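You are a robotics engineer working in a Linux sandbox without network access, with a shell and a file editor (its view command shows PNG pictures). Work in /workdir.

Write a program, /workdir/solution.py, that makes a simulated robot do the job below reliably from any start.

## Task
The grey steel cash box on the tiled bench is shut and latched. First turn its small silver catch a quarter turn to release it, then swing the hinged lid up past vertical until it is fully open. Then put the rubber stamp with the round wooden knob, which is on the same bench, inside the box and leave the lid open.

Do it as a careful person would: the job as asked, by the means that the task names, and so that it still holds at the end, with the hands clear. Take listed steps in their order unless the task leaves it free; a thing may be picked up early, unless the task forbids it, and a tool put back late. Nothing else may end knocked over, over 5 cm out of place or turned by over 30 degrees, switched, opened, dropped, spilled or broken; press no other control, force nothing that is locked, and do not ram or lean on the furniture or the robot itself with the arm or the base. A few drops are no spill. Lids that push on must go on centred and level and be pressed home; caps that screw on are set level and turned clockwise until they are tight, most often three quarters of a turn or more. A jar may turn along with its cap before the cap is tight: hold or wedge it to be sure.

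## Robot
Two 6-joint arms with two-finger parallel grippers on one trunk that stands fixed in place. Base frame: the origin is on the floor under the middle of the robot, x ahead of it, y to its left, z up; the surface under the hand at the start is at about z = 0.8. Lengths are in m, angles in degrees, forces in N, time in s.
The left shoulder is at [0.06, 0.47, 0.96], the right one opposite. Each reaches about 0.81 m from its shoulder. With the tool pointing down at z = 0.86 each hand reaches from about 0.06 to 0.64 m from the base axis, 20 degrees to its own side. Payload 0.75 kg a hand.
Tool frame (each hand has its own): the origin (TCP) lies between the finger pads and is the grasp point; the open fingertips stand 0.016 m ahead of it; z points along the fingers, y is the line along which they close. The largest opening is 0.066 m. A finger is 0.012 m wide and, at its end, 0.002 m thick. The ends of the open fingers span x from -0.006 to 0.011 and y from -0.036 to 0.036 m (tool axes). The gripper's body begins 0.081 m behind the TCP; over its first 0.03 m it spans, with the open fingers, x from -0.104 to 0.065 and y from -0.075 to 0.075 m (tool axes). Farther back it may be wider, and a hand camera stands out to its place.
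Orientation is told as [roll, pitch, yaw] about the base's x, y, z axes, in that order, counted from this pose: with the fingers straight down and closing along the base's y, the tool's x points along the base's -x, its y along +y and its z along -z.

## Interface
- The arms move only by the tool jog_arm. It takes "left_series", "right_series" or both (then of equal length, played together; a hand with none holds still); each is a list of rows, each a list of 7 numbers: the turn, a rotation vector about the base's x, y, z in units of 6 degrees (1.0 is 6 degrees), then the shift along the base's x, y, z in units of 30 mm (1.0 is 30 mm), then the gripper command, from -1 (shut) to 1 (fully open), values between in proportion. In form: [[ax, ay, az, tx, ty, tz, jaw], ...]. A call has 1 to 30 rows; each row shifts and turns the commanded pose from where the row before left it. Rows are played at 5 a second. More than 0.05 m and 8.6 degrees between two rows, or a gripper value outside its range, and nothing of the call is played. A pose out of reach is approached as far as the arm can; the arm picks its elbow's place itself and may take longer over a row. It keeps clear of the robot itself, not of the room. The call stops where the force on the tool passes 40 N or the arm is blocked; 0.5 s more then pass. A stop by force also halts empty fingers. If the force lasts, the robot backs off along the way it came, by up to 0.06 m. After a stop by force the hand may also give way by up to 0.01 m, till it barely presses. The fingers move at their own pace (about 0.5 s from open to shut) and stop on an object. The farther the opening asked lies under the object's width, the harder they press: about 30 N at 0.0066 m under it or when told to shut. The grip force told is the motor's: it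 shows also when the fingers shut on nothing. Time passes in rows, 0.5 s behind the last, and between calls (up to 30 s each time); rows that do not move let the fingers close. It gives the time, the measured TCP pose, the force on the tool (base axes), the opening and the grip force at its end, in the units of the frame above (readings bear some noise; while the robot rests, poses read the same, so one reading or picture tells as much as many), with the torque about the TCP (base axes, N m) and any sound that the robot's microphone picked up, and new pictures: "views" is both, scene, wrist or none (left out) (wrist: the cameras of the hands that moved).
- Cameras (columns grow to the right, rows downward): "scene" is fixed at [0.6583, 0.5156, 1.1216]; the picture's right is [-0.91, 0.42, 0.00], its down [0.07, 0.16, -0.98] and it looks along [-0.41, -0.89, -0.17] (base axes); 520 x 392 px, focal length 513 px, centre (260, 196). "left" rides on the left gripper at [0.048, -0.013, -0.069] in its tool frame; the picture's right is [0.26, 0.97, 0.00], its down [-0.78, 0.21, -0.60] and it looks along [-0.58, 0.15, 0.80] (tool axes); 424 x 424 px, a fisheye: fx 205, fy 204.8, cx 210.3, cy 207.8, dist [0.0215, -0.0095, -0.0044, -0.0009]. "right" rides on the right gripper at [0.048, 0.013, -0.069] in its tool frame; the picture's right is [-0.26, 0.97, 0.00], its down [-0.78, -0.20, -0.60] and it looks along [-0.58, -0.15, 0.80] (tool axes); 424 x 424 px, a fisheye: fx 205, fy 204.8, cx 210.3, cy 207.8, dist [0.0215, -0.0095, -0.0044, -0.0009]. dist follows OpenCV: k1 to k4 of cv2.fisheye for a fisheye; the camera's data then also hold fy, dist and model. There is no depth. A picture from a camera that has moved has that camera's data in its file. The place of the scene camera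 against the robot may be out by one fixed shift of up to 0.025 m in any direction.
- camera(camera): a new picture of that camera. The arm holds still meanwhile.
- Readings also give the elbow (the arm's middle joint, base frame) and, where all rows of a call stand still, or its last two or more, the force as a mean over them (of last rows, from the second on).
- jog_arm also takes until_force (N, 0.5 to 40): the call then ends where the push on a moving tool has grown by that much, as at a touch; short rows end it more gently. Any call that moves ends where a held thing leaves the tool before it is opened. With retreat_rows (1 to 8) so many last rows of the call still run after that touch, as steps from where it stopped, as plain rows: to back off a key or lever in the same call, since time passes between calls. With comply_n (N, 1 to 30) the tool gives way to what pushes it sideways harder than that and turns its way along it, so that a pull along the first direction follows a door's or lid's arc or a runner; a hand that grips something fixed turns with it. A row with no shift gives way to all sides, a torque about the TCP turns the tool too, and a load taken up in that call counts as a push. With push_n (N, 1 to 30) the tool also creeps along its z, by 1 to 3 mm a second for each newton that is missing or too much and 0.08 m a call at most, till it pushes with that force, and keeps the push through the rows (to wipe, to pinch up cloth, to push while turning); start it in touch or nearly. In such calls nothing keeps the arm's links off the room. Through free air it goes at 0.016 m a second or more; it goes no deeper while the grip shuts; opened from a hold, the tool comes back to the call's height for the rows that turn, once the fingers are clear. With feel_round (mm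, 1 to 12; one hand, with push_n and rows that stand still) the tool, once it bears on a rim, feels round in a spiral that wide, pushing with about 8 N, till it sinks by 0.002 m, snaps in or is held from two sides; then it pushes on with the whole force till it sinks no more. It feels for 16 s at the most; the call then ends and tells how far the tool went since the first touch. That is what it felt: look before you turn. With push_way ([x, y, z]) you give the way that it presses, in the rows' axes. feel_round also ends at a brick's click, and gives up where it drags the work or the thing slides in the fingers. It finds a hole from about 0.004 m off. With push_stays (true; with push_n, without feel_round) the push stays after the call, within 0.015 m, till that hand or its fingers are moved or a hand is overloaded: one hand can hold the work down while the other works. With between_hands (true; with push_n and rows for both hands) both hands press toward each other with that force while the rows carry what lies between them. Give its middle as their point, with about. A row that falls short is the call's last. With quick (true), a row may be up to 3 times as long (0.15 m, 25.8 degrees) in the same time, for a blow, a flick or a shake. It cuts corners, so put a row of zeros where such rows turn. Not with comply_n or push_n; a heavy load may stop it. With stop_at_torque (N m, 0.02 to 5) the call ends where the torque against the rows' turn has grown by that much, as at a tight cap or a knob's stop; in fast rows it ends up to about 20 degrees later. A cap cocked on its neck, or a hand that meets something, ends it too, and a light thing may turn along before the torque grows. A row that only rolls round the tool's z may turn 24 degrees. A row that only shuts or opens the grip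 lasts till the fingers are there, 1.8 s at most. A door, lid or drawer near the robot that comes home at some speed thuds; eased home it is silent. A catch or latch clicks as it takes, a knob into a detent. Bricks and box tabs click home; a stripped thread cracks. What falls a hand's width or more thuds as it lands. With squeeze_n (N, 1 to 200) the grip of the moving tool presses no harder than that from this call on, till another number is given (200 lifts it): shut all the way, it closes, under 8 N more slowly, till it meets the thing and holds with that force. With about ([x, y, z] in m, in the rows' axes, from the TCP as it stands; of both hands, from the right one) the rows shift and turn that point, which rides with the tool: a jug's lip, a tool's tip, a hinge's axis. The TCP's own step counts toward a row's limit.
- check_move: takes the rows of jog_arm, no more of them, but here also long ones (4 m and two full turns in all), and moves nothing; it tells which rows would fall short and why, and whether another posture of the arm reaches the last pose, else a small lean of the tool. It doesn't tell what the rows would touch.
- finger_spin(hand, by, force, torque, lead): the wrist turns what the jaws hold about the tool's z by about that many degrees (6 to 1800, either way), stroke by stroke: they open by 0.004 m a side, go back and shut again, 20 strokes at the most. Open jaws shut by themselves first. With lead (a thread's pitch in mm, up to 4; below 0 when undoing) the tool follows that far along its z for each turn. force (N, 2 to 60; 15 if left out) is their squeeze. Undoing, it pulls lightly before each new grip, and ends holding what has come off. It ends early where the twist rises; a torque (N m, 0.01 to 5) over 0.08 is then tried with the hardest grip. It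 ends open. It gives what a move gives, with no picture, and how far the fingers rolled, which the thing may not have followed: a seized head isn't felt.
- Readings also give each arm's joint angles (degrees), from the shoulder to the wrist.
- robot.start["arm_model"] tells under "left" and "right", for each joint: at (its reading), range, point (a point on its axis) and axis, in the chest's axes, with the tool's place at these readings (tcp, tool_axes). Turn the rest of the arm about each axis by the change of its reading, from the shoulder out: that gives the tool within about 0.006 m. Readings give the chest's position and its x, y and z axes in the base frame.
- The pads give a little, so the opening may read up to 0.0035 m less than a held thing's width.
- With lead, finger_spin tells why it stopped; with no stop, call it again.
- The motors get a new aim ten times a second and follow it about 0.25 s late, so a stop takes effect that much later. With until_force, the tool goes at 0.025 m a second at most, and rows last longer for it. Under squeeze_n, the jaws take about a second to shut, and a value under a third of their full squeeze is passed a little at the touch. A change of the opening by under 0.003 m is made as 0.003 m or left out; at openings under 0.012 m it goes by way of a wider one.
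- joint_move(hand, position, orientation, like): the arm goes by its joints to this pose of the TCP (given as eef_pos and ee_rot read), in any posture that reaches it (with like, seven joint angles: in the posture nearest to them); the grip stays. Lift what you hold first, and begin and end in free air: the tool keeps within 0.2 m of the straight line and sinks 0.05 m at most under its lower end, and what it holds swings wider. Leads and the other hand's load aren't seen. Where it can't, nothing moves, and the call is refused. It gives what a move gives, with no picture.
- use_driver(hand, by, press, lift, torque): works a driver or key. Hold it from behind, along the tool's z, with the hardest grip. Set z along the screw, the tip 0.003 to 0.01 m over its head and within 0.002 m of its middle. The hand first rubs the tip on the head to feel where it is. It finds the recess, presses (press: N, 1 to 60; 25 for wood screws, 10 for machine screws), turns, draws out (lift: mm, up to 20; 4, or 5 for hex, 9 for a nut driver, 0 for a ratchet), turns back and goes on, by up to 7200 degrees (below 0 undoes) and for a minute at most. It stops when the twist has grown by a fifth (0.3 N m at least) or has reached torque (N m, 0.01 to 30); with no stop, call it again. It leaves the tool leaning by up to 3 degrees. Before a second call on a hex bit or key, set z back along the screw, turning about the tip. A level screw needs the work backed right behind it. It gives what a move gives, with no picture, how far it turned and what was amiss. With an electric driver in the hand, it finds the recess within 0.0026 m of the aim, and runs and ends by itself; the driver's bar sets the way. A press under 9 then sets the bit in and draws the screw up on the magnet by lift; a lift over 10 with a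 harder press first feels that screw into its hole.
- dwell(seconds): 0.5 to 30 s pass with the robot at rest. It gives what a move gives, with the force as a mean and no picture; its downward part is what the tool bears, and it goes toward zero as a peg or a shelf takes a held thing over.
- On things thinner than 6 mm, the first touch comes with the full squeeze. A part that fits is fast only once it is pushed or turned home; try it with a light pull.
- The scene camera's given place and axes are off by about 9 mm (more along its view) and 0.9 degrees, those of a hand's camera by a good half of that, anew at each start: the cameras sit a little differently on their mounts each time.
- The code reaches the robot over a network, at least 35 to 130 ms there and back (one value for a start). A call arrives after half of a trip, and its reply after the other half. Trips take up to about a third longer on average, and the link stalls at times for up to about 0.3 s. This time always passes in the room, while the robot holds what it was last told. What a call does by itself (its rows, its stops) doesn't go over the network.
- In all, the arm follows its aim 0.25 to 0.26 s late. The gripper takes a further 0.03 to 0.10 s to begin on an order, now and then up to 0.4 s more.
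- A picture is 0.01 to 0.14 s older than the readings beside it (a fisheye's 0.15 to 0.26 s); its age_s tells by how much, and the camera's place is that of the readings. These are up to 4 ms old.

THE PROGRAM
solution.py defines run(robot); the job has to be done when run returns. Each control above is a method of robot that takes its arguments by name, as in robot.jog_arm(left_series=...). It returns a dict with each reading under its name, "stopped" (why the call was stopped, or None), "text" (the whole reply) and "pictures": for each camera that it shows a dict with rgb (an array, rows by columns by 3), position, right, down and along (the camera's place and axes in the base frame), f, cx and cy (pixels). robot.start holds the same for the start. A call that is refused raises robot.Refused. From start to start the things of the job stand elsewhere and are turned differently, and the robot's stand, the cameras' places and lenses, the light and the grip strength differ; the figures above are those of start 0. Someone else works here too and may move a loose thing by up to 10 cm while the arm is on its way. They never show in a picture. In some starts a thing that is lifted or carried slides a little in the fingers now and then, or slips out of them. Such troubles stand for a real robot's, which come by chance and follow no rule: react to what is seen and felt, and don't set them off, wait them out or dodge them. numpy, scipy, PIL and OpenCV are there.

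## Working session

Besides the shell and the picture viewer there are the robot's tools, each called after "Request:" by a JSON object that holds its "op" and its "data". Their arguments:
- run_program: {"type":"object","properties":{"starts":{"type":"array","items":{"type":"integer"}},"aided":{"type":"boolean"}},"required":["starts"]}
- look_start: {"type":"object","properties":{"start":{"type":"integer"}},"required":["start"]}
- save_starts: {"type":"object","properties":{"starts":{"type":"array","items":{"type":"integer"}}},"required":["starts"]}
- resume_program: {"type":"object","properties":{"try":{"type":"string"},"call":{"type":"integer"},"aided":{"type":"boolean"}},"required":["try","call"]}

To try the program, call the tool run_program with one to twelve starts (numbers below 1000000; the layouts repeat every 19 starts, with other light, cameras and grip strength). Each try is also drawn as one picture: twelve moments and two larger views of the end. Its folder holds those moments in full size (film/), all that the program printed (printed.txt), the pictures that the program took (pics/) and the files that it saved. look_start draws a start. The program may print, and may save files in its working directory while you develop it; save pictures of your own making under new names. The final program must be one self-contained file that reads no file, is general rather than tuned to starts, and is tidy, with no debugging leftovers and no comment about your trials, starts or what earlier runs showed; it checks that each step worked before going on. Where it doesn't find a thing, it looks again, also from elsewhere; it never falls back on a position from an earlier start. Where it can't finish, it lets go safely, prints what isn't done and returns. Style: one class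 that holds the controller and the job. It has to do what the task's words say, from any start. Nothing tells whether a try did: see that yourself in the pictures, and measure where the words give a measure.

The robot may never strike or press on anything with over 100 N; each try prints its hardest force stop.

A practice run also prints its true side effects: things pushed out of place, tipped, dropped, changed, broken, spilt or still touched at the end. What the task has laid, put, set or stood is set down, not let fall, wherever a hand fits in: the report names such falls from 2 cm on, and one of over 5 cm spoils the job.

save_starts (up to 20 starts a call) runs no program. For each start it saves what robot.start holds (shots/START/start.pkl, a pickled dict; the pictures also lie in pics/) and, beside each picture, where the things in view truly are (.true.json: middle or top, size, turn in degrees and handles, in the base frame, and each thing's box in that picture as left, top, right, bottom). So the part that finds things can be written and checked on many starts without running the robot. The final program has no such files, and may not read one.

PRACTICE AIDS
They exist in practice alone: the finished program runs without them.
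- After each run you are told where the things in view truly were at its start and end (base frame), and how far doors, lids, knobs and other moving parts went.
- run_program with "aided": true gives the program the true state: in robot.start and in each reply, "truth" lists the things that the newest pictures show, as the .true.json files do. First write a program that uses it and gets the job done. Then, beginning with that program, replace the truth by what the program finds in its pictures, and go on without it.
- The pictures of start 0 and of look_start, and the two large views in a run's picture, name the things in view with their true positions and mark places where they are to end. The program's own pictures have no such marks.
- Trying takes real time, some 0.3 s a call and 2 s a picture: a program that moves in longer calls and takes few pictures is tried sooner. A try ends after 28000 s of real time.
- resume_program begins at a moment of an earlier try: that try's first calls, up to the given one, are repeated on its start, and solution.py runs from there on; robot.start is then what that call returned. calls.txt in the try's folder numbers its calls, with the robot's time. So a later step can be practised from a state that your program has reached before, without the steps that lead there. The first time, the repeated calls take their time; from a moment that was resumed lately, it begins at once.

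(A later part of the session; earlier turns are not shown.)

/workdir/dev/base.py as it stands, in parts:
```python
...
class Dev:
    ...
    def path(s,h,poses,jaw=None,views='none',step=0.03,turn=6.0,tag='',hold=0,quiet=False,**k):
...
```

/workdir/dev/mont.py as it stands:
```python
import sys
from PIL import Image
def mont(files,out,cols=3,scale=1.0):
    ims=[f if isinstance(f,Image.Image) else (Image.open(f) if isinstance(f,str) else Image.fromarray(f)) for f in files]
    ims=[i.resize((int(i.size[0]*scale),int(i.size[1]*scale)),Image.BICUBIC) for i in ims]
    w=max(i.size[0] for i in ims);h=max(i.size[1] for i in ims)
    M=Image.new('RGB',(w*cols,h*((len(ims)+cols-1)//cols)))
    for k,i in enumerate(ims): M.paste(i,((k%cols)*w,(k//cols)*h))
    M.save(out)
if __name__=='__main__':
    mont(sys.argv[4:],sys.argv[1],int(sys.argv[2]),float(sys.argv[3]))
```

Request:
{"op": "run_program", "data": {"starts": [200,201,202,203,204,205,206,207,208,209]}}

```text
start 200: the program ran to its end; ended at 228 s after 119 calls; force stops 0; side effects: none; picture: runs/027_start200/film.png
truly, at the start (base frame, m): cash box catch middle [0.383, 0.099, 0.873], turned to -0.0 degrees (shut 0.0, open 90.0); cash box lid middle [0.459, 0.037, 0.865], turned to -0.0 degrees (shut 0.0, open 100.0); rubber stamp middle [0.344, -0.166, 0.839], turned 144.0 degrees; cash box middle [0.458, 0.04, 0.834], turned 99.0 degrees; ink pad middle [0.41, 0.35, 0.808], turned -90.0 degrees
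truly, at the end (base frame, m): cash box catch middle [0.401, 0.165, 0.873], turned to 90.0 degrees (shut 0.0, open 90.0); cash box lid middle [0.499, 0.009, 0.94], turned to 100.0 degrees (shut 0.0, open 100.0); rubber stamp middle [0.472, 0.101, 0.841], turned 99.0 degrees; cash box middle [0.475, 0.104, 0.834], turned 105.0 degrees; ink pad middle [0.41, 0.35, 0.808], turned -90.0 degrees
truly, parts that move: cash box catch turns from 0 (shut) to 90 (open) degrees: -0 at the start, -0 to 90 on the way, 90 at the end; cash box lid turns from 0 (shut) to 100 (open) degrees: -0 at the start, -0 to 100 on the way, 100 at the end; scale needle turns from -60 (shut) to 410 (open) degrees: -0 at the start, -0 to -0 on the way, -0 at the end; zero screw turns from -150 (shut) to 150 (open) degrees: 0 at the start, 0 to 0 on the way, 0 at the end; dial scale cradle slides from -2 (shut) to 16 (open) mm: -0 at the start, -0 to -0 on the way, -0 at the end

start 201: the program ran to its end; ended at 242 s after 108 calls; force stops 3, the hardest at 40 N; side effects: none; picture: runs/027_start201/film.png
truly, at the start (base frame, m): cash box catch middle [0.483, -0.052, 0.873], turned to -0.0 degrees (shut 0.0, open 90.0); cash box lid middle [0.499, 0.044, 0.865], turned to -0.0 degrees (shut 0.0, open 100.0); rubber stamp middle [0.475, -0.382, 0.839], turned -152.0 degrees; cash box middle [0.496, 0.042, 0.834], turned -141.0 degrees; ink pad middle [0.46, 0.25, 0.808], turned -90.0 degrees
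truly, at the end (base frame, m): cash box catch middle [0.472, -0.051, 0.873], turned to 90.0 degrees (shut 0.0, open 90.0); cash box lid middle [0.564, 0.108, 0.94], turned to 100.0 degrees (shut 0.0, open 100.0); rubber stamp middle [0.481, 0.031, 0.841], turned 162.0 degrees; cash box middle [0.492, 0.042, 0.834], turned -138.0 degrees; ink pad middle [0.46, 0.25, 0.808], turned -90.0 degrees
truly, parts that move: cash box catch turns from 0 (shut) to 90 (open) degrees: -0 at the start, -0 to 90 on the way, 90 at the end; cash box lid turns from 0 (shut) to 100 (open) degrees: -0 at the start, -0 to 100 on the way, 100 at the end; scale needle turns from -60 (shut) to 410 (open) degrees: -0 at the start, -0 to -0 on the way, -0 at the end; dial scale cradle slides from -2 (shut) to 16 (open) mm: -0 at the start, -0 to -0 on the way, -0 at the end; zero screw turns from -150 (shut) to 150 (open) degrees: 0 at the start, 0 to 0 on the way, 0 at the end

start 202: the program ran to its end; ended at 239 s after 119 calls; force stops 0; side effects: none; picture: runs/027_start202/film.png
truly, at the start (base frame, m): cash box catch middle [0.317, -0.08, 0.873], turned to -0.0 degrees (shut 0.0, open 90.0); cash box lid middle [0.397, -0.025, 0.865], turned to -0.0 degrees (shut 0.0, open 100.0); rubber stamp middle [0.408, -0.318, 0.839], turned 140.0 degrees; cash box middle [0.394, -0.024, 0.834], turned 173.0 degrees; ink pad middle [0.46, 0.3, 0.808], turned -90.0 degrees
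truly, at the end (base frame, m): cash box catch middle [0.367, -0.106, 0.873], turned to 90.0 degrees (shut 0.0, open 90.0); cash box lid middle [0.549, -0.075, 0.94], turned to 100.0 degrees (shut 0.0, open 100.0); rubber stamp middle [0.456, -0.062, 0.841], turned 163.0 degrees; cash box middle [0.452, -0.061, 0.834], turned 172.0 degrees; ink pad middle [0.46, 0.3, 0.808], turned -90.0 degrees
truly, parts that move: cash box catch turns from 0 (shut) to 90 (open) degrees: -0 at the start, -0 to 90 on the way, 90 at the end; cash box lid turns from 0 (shut) to 100 (open) degrees: -0 at the start, -0 to 100 on the way, 100 at the end; zero screw turns from -150 (shut) to 150 (open) degrees: 0 at the start, 0 to 0 on the way, 0 at the end; dial scale cradle slides from -2 (shut) to 16 (open) mm: -0 at the start, -0 to -0 on the way, -0 at the end

start 203: the program ran to its end; ended at 185 s after 100 calls; force stops 0; side effects: none; picture: runs/027_start203/film.png
truly, at the start (base frame, m): cash box catch middle [0.449, -0.075, 0.873], turned to -0.0 degrees (shut 0.0, open 90.0); cash box lid middle [0.415, 0.016, 0.865], turned to -0.0 degrees (shut 0.0, open 100.0); rubber stamp middle [0.589, -0.242, 0.839], turned -1.0 degrees; cash box middle [0.414, 0.013, 0.834], turned -110.0 degrees; ink pad middle [0.46, 0.3, 0.808], turned -90.0 degrees
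truly, at the end (base frame, m): cash box catch middle [0.446, -0.071, 0.873], turned to 90.0 degrees (shut 0.0, open 90.0); cash box lid middle [0.44, 0.113, 0.94], turned to 100.0 degrees (shut 0.0, open 100.0); rubber stamp middle [0.418, 0.022, 0.841], turned 44.0 degrees; cash box middle [0.413, 0.019, 0.834], turned -106.0 degrees; ink pad middle [0.46, 0.3, 0.808], turned -90.0 degrees
truly, parts that move: cash box catch turns from 0 (shut) to 90 (open) degrees: -0 at the start, -0 to 90 on the way, 90 at the end; cash box lid turns from 0 (shut) to 100 (open) degrees: -0 at the start, -0 to 100 on the way, 100 at the end

start 204: the program ran to its end; ended at 210 s after 99 calls; force stops 0; side effects: none; picture: runs/027_start204/film.png
truly, at the start (base frame, m): cash box catch middle [0.387, 0.138, 0.873], turned to -0.0 degrees (shut 0.0, open 90.0); cash box lid middle [0.456, 0.069, 0.865], turned to -0.0 degrees (shut 0.0, open 100.0); rubber stamp middle [0.364, -0.126, 0.839], turned 25.0 degrees; cash box middle [0.456, 0.072, 0.834], turned 94.0 degrees; ink pad middle [0.41, 0.3, 0.808], turned -90.0 degrees
truly, at the end (base frame, m): cash box catch middle [0.394, 0.145, 0.873], turned to 90.0 degrees (shut 0.0, open 90.0); cash box lid middle [0.463, -0.026, 0.94], turned to 100.0 degrees (shut 0.0, open 100.0); rubber stamp middle [0.413, 0.085, 0.841], turned -66.0 degrees; cash box middle [0.456, 0.071, 0.834], turned 94.0 degrees; ink pad middle [0.41, 0.3, 0.808], turned -90.0 degrees
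truly, parts that move: cash box catch turns from 0 (shut) to 90 (open) degrees: -0 at the start, -0 to 90 on the way, 90 at the end; cash box lid turns from 0 (shut) to 100 (open) degrees: -0 at the start, -0 to 100 on the way, 100 at the end; scale needle turns from -60 (shut) to 410 (open) degrees: -0 at the start, -0 to -0 on the way, -0 at the end

start 205: the program ran to its end; ended at 258 s after 118 calls; force stops 0; side effects: none; picture: runs/027_start205/film.png
truly, at the start (base frame, m): cash box catch middle [0.27, -0.032, 0.873], turned to -0.0 degrees (shut 0.0, open 90.0); cash box lid middle [0.359, -0.073, 0.865], turned to -0.0 degrees (shut 0.0, open 100.0); rubber stamp middle [0.33, -0.235, 0.839], turned 5.0 degrees; cash box middle [0.357, -0.069, 0.834], turned 114.0 degrees; ink pad middle [0.41, 0.25, 0.808], turned -90.0 degrees
truly, at the end (base frame, m): cash box catch middle [0.253, 0.031, 0.873], turned to 90.0 degrees (shut 0.0, open 90.0); cash box lid middle [0.386, -0.097, 0.94], turned to 100.0 degrees (shut 0.0, open 100.0); rubber stamp middle [0.343, -0.013, 0.841], turned -38.0 degrees; cash box middle [0.339, -0.011, 0.834], turned 118.0 degrees; ink pad middle [0.41, 0.25, 0.808], turned -90.0 degrees
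truly, parts that move: cash box catch turns from 0 (shut) to 90 (open) degrees: -0 at the start, -0 to 90 on the way, 90 at the end; cash box lid turns from 0 (shut) to 100 (open) degrees: -0 at the start, -0 to 100 on the way, 100 at the end

start 206: the program ran to its end; ended at 192 s after 90 calls; force stops 0; side effects: none; picture: runs/027_start206/film.png
truly, at the start (base frame, m): cash box catch middle [0.405, 0.002, 0.873], turned to -0.0 degrees (shut 0.0, open 90.0); cash box lid middle [0.42, 0.098, 0.865], turned to -0.0 degrees (shut 0.0, open 100.0); rubber stamp middle [0.48, -0.122, 0.839], turned 50.0 degrees; cash box middle [0.417, 0.096, 0.834], turned -140.0 degrees; ink pad middle [0.46, 0.3, 0.808], turned -90.0 degrees
truly, at the end (base frame, m): cash box catch middle [0.398, 0.005, 0.873], turned to 90.0 degrees (shut 0.0, open 90.0); cash box lid middle [0.482, 0.169, 0.94], turned to 100.0 degrees (shut 0.0, open 100.0); rubber stamp middle [0.4, 0.088, 0.841], turned 36.0 degrees; cash box middle [0.413, 0.099, 0.834], turned -135.0 degrees; ink pad middle [0.46, 0.3, 0.808], turned -90.0 degrees
truly, parts that move: cash box catch turns from 0 (shut) to 90 (open) degrees: -0 at the start, -0 to 90 on the way, 90 at the end; cash box lid turns from 0 (shut) to 100 (open) degrees: -0 at the start, -0 to 100 on the way, 100 at the end

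start 207: the program ran to its end; ended at 185 s after 85 calls; force stops 0; side effects: none; picture: runs/027_start207/film.png
truly, at the start (base frame, m): cash box catch middle [0.449, 0.04, 0.873], turned to -0.0 degrees (shut 0.0, open 90.0); cash box lid middle [0.543, 0.066, 0.865], turned to -0.0 degrees (shut 0.0, open 100.0); rubber stamp middle [0.494, -0.233, 0.839], turned -25.0 degrees; cash box middle [0.539, 0.068, 0.834], turned 155.0 degrees; ink pad middle [0.46, 0.35, 0.808], turned -90.0 degrees
truly, at the end (base frame, m): cash box catch middle [0.446, 0.048, 0.873], turned to 90.0 degrees (shut 0.0, open 90.0); cash box lid middle [0.63, 0.036, 0.94], turned to 100.0 degrees (shut 0.0, open 100.0); rubber stamp middle [0.526, 0.022, 0.841], turned 94.0 degrees; cash box middle [0.539, 0.072, 0.834], turned 158.0 degrees; ink pad middle [0.46, 0.35, 0.808], turned -90.0 degrees
truly, parts that move: cash box catch turns from 0 (shut) to 90 (open) degrees: -0 at the start, -0 to 90 on the way, 90 at the end; cash box lid turns from 0 (shut) to 100 (open) degrees: -0 at the start, -0 to 100 on the way, 100 at the end; scale needle turns from -60 (shut) to 410 (open) degrees: -0 at the start, -0 to -0 on the way, -0 at the end; zero screw turns from -150 (shut) to 150 (open) degrees: 0 at the start, 0 to 0 on the way, 0 at the end; dial scale cradle slides from -2 (shut) to 16 (open) mm: -0 at the start, -0 to -0 on the way, -0 at the end

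start 208: the program ran to its end; ended at 271 s after 130 calls; force stops 1, the hardest at 40 N; side effects: none; picture: runs/027_start208/film.png
truly, at the start (base frame, m): cash box catch middle [0.443, 0.013, 0.873], turned to -0.0 degrees (shut 0.0, open 90.0); cash box lid middle [0.504, 0.089, 0.865], turned to -0.0 degrees (shut 0.0, open 100.0); rubber stamp middle [0.312, -0.251, 0.839], turned -13.0 degrees; cash box middle [0.501, 0.088, 0.834], turned -170.0 degrees; ink pad middle [0.41, 0.3, 0.808], turned -90.0 degrees
truly, at the end (base frame, m): cash box catch middle [0.436, 0.015, 0.873], turned to 90.0 degrees (shut 0.0, open 90.0); cash box lid middle [0.598, 0.103, 0.94], turned to 100.0 degrees (shut 0.0, open 100.0); rubber stamp middle [0.506, 0.084, 0.841], turned 3.0 degrees; cash box middle [0.501, 0.085, 0.834], turned -169.0 degrees; ink pad middle [0.41, 0.3, 0.808], turned -90.0 degrees
truly, parts that move: cash box catch turns from 0 (shut) to 90 (open) degrees: -0 at the start, -0 to 90 on the way, 90 at the end; cash box lid turns from 0 (shut) to 100 (open) degrees: -0 at the start, -0 to 100 on the way, 100 at the end; scale needle turns from -60 (shut) to 410 (open) degrees: -0 at the start, -0 to -0 on the way, -0 at the end; dial scale cradle slides from -2 (shut) to 16 (open) mm: -0 at the start, -0 to -0 on the way, -0 at the end; zero screw turns from -150 (shut) to 150 (open) degrees: 0 at the start, 0 to 0 on the way, 0 at the end

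start 209: the program ran to its end; ended at 201 s after 94 calls; force stops 1, the hardest at 40 N; side effects: none; picture: runs/027_start209/film.png
truly, at the start (base frame, m): cash box catch middle [0.388, -0.03, 0.873], turned to -0.0 degrees (shut 0.0, open 90.0); cash box lid middle [0.479, 0.007, 0.865], turned to -0.0 degrees (shut 0.0, open 100.0); rubber stamp middle [0.407, -0.314, 0.839], turned 43.0 degrees; cash box middle [0.475, 0.008, 0.834], turned 161.0 degrees; ink pad middle [0.46, 0.25, 0.808], turned -90.0 degrees
truly, at the end (base frame, m): cash box catch middle [0.385, -0.019, 0.873], turned to 90.0 degrees (shut 0.0, open 90.0); cash box lid middle [0.57, -0.022, 0.94], turned to 100.0 degrees (shut 0.0, open 100.0); rubber stamp middle [0.465, -0.034, 0.841], turned 87.0 degrees; cash box middle [0.477, 0.009, 0.834], turned 161.0 degrees; ink pad middle [0.46, 0.25, 0.808], turned -90.0 degrees
truly, parts that move: cash box catch turns from 0 (shut) to 90 (open) degrees: -0 at the start, -0 to 90 on the way, 90 at the end; cash box lid turns from 0 (shut) to 100 (open) degrees: -0 at the start, -0 to 100 on the way, 100 at the end; dial scale cradle slides from -2 (shut) to 16 (open) mm: -0 at the start, -0 to -0 on the way, -0 at the end; zero screw turns from -150 (shut) to 150 (open) degrees: 0 at the start, 0 to 0 on the way, 0 at the end
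```

```bash
cd /workdir && for d in runs/027_start*; do echo "$d: $(cat $d/printed.txt | tr '\n' ' ')"; done; cat dev/moves.py; ls runs/027_start200 runs/027_start200/film; ls runs/027_start200/pics | grep png | tr '\n' ' '; sed -n 14,45p runs/027_start200/calls.txt | tr '\n' ';'; echo; grep -n -i stop runs/027_start201/calls.txt
```

```text
runs/027_start200: 
runs/027_start201: 
runs/027_start202: 
runs/027_start203: 
runs/027_start204: 
runs/027_start205: 
runs/027_start206: 
runs/027_start207: 
runs/027_start208: 
runs/027_start209: 
import glob,re,sys,numpy as np
for d in sorted(glob.glob('/workdir/runs/0*')):
    if d.split('/')[-1][:3] < sys.argv[1]: continue
    try: L=open(d+'/out.txt').read().split('\n')
    except Exception: continue
    ph='';pb=ps=None;ev=[];held=False
    for l in L:
        if l and not l.startswith(' '): ph=l.split()[0]
        m=re.search(r'^\s+([\d.]+) [lr] .* gap ([\d.]+) ([\d.]+) c/l \[[^]]*\] \[([^]]*)\] .* st \[([^]]*)\]',l)
        if not m: continue
        b=np.array(eval(m[4]));s=np.array(eval(m[5]))
        if pb is not None and np.linalg.norm(b-pb)>0.025: ev.append(f'box{np.linalg.norm(b-pb)*100:.0f}@{ph}')
        if ps is not None and np.linalg.norm(s-ps)>0.025 and ph not in('carry_stamp','set_down','DROP') and float(m[3])<15: ev.append(f'stamp{np.linalg.norm(s-ps)*100:.0f}@{ph}')
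        pb,ps=b,s
    if ev: print(d.split('/')[-1],*ev)
runs/027_start200:
calls.txt
film
film.png
pics
printed.txt
solution.py

runs/027_start200/film:
00_0s.png
01_21s.png
02_39s.png
03_56s.png
04_70s.png
05_91s.png
06_102s.png
07_128s.png
08_144s.png
09_178s.png
10_198s.png
11_228s.png
000_left.png 000_right.png 000_scene.png 002_left.png 004_right.png 009_right.png 013_left.png 017_left.png 020_left.png 023_left.png 027_left.png 030_left.png 033_left.png 035_left.png 047_left.png 052_left.png 055_left.png 059_left.png 063_left.png 066_left.png 069_left.png 074_left.png 082_left.png 088_right.png 090_right.png 092_right.png 094_right.png 100_right.png 113_left.png 116_left.png 119_left.png 122_left.png 124_left.png 130_left.png 133_left.png 136_left.png 137_left.png 145_left.png 14 34.8 s jog_arm;15 35.8 s jog_arm;16 36.6 s jog_arm;17 38.9 s jog_arm;18 39.6 s jog_arm;19 42.0 s jog_arm;20 45.1 s jog_arm;21 45.8 s jog_arm;22 48.5 s jog_arm;23 49.5 s jog_arm;24 50.3 s jog_arm;25 51.6 s jog_arm;26 52.4 s jog_arm;27 53.5 s jog_arm;28 54.3 s jog_arm;29 55.6 s jog_arm;30 57.2 s jog_arm;31 59.8 s jog_arm;32 65.1 s jog_arm;33 68.7 s jog_arm;34 70.3 s jog_arm;35 72.1 s jog_arm;36 73.7 s jog_arm;37 74.4 s jog_arm;38 79.7 s jog_arm;39 80.6 s jog_arm;40 81.6 s jog_arm;41 82.4 s jog_arm;42 83.5 s jog_arm;43 84.5 s jog_arm;44 85.3 s jog_arm;45 86.7 s jog_arm;
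```

View /workdir/runs/027_start200/film.png

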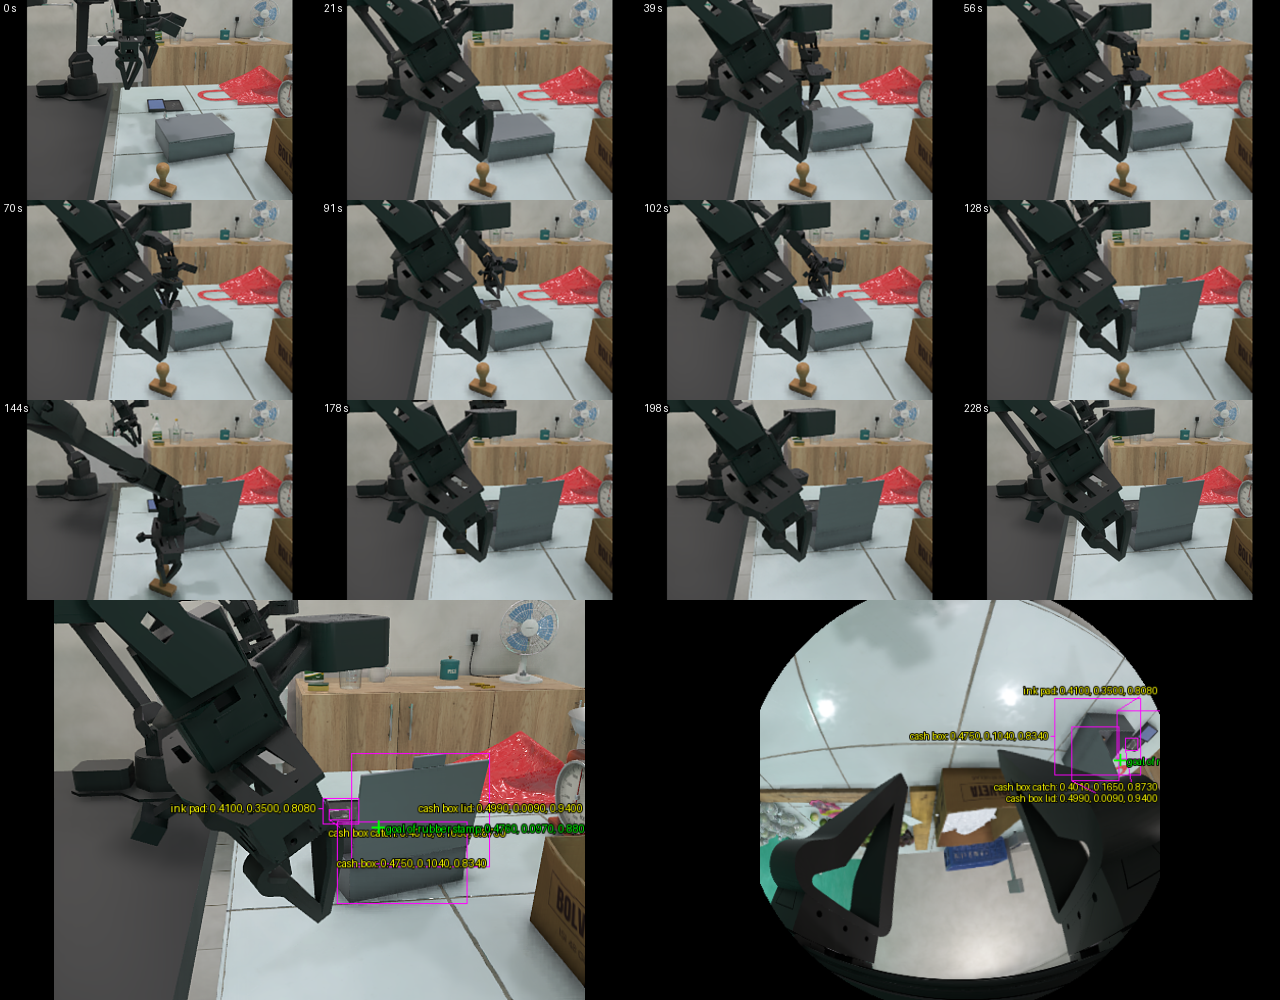

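```bash
cd /workdir && python - <<'EOF'
import sys,glob,json,cv2,numpy as np; sys.path.insert(0,'dev')
from mont import mont
ims=[]
for s in (200,202,205):
    fs=sorted(glob.glob(f'runs/027_start{s}/film/*.png'))[1:5]
    for f in fs:
        im=cv2.imread(f)[:,:,::-1].copy(); im=cv2.resize(im,(400,302)); cv2.putText(im,f'{s} '+f.split('_')[-1][:-4],(5,20),0,.6,(255,255,0),2); ims.append(im)
mont(ims,'pics/a.png',4,1)
ims=[]
for s in (200,202,205):
    fs=[f for f in sorted(glob.glob(f'runs/027_start{s}/pics/*.png')) if '/000' not in f][3:7]
    for f in fs:
        im=cv2.imread(f)[:,:,::-1].copy(); im=cv2.resize(im,(340,340)); j=json.load(open(f[:-3]+'json')); cv2.putText(im,f'{s} '+f.split('/')[-1][:-4]+' z=%.2f'%j['position'][2],(5,20),0,.55,(255,255,0),2); ims.append(im)
mont(ims,'pics/b.png',4,1)
EOF
```

```text
(no output)
```

View /workdir/pics/a.png

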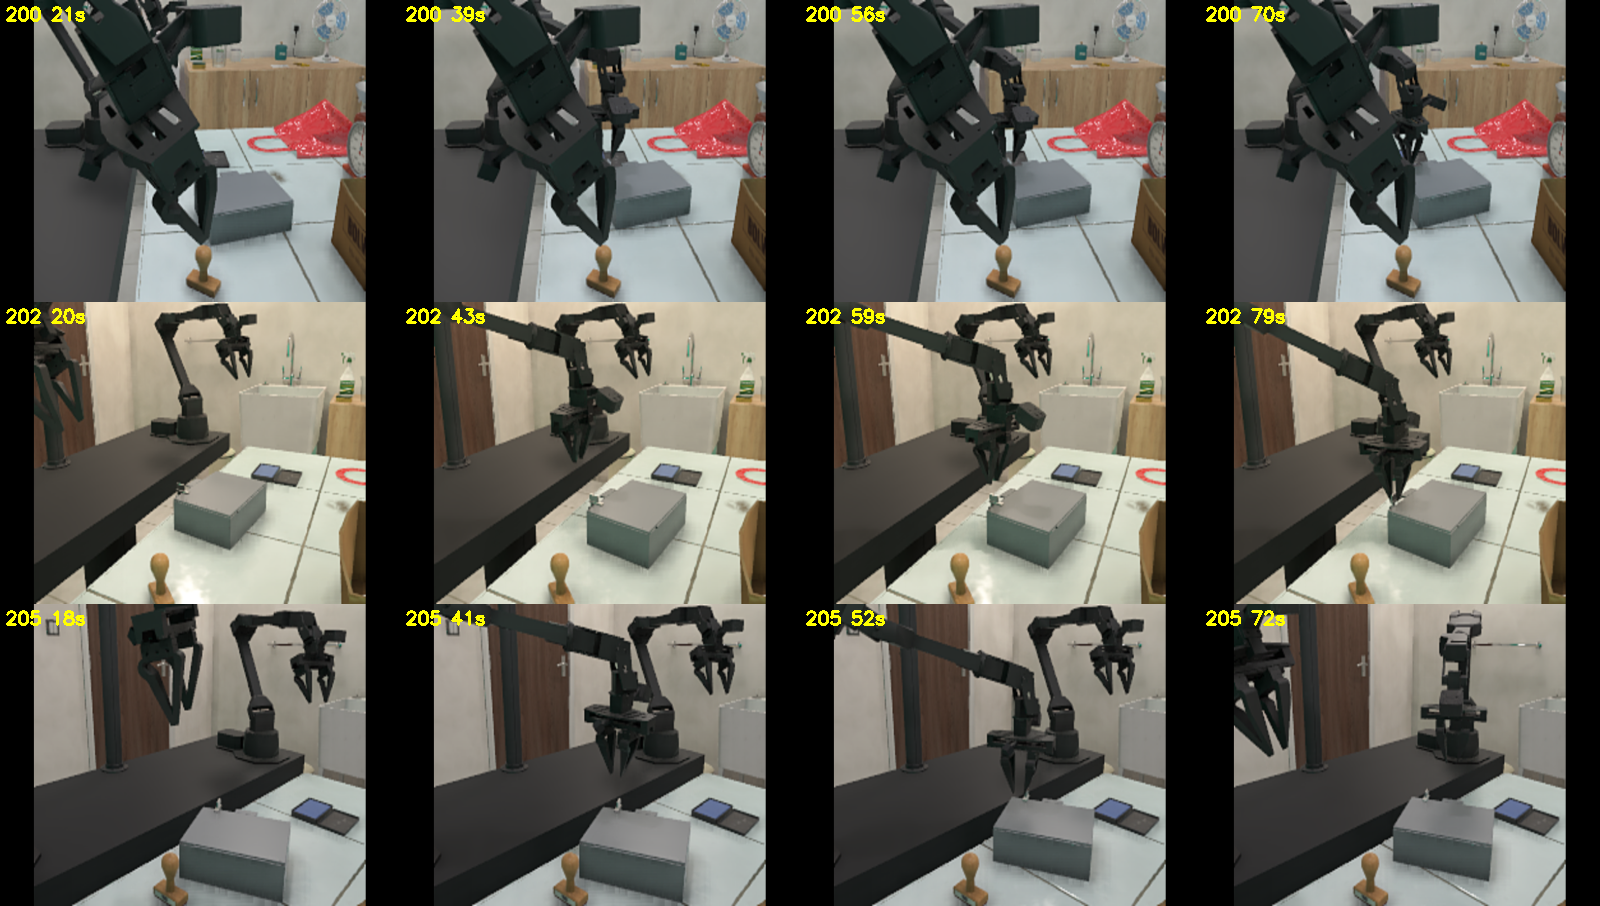

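View /workdir/pics/b.png

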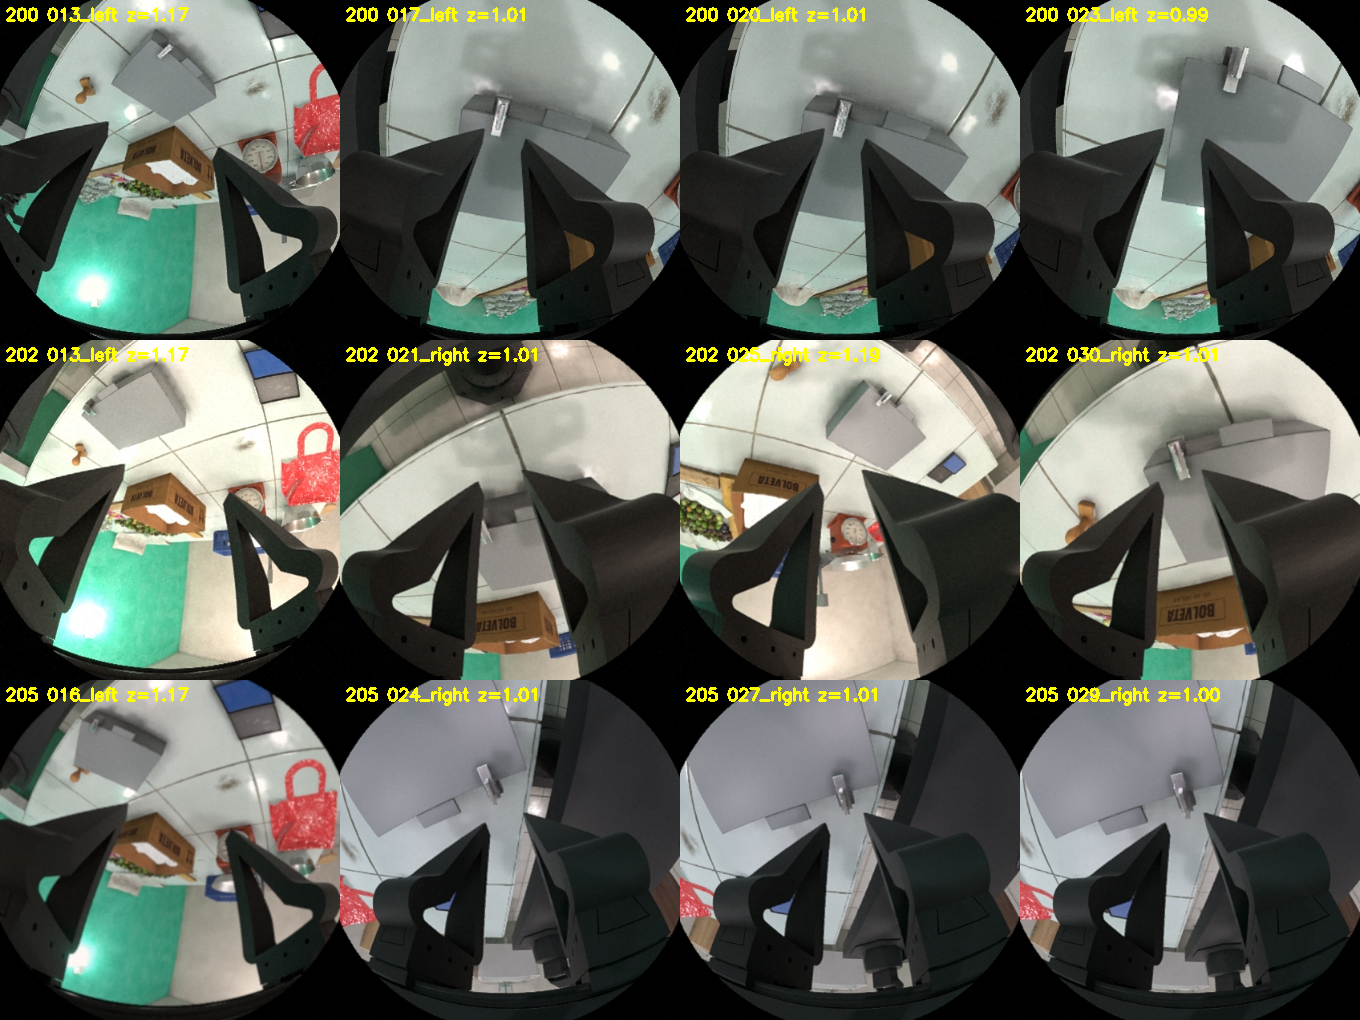

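```bash
cd /workdir && python - <<'EOF'
import sys,glob,json,cv2,numpy as np; sys.path.insert(0,'dev')
from mont import mont
ims=[]
fs=[f for f in sorted(glob.glob(f'runs/027_start205/pics/*.png')) if '/000' not in f][6:14]
for f in fs:
    im=cv2.imread(f)[:,:,::-1].copy(); im=cv2.resize(im,(380,380)); j=json.load(open(f[:-3]+'json')); cv2.putText(im,f.split('/')[-1][:-4]+' %s'%np.round(j['position'],3).tolist(),(5,20),0,.5,(255,255,0),2); ims.append(im)
mont(ims,'pics/b.png',4,1)
EOF
sed -n 20,45p runs/027_start205/calls.txt | tr '\n' ';'
```

```text
20 47.3 s jog_arm;21 48.7 s jog_arm;22 49.6 s jog_arm;23 50.8 s jog_arm;24 51.6 s jog_arm;25 54.1 s jog_arm;26 58.4 s jog_arm;27 59.2 s jog_arm;28 65.0 s jog_arm;29 71.7 s jog_arm;30 73.4 s jog_arm;31 74.7 s jog_arm;32 75.7 s jog_arm;33 76.6 s jog_arm;34 78.7 s jog_arm;35 79.5 s jog_arm;36 82.0 s jog_arm;37 83.1 s jog_arm;38 83.9 s jog_arm;39 86.2 s jog_arm;40 87.3 s jog_arm;41 88.2 s jog_arm;42 90.5 s jog_arm;43 92.2 s jog_arm;44 94.9 s jog_arm;45 100.4 s jog_arm;
```

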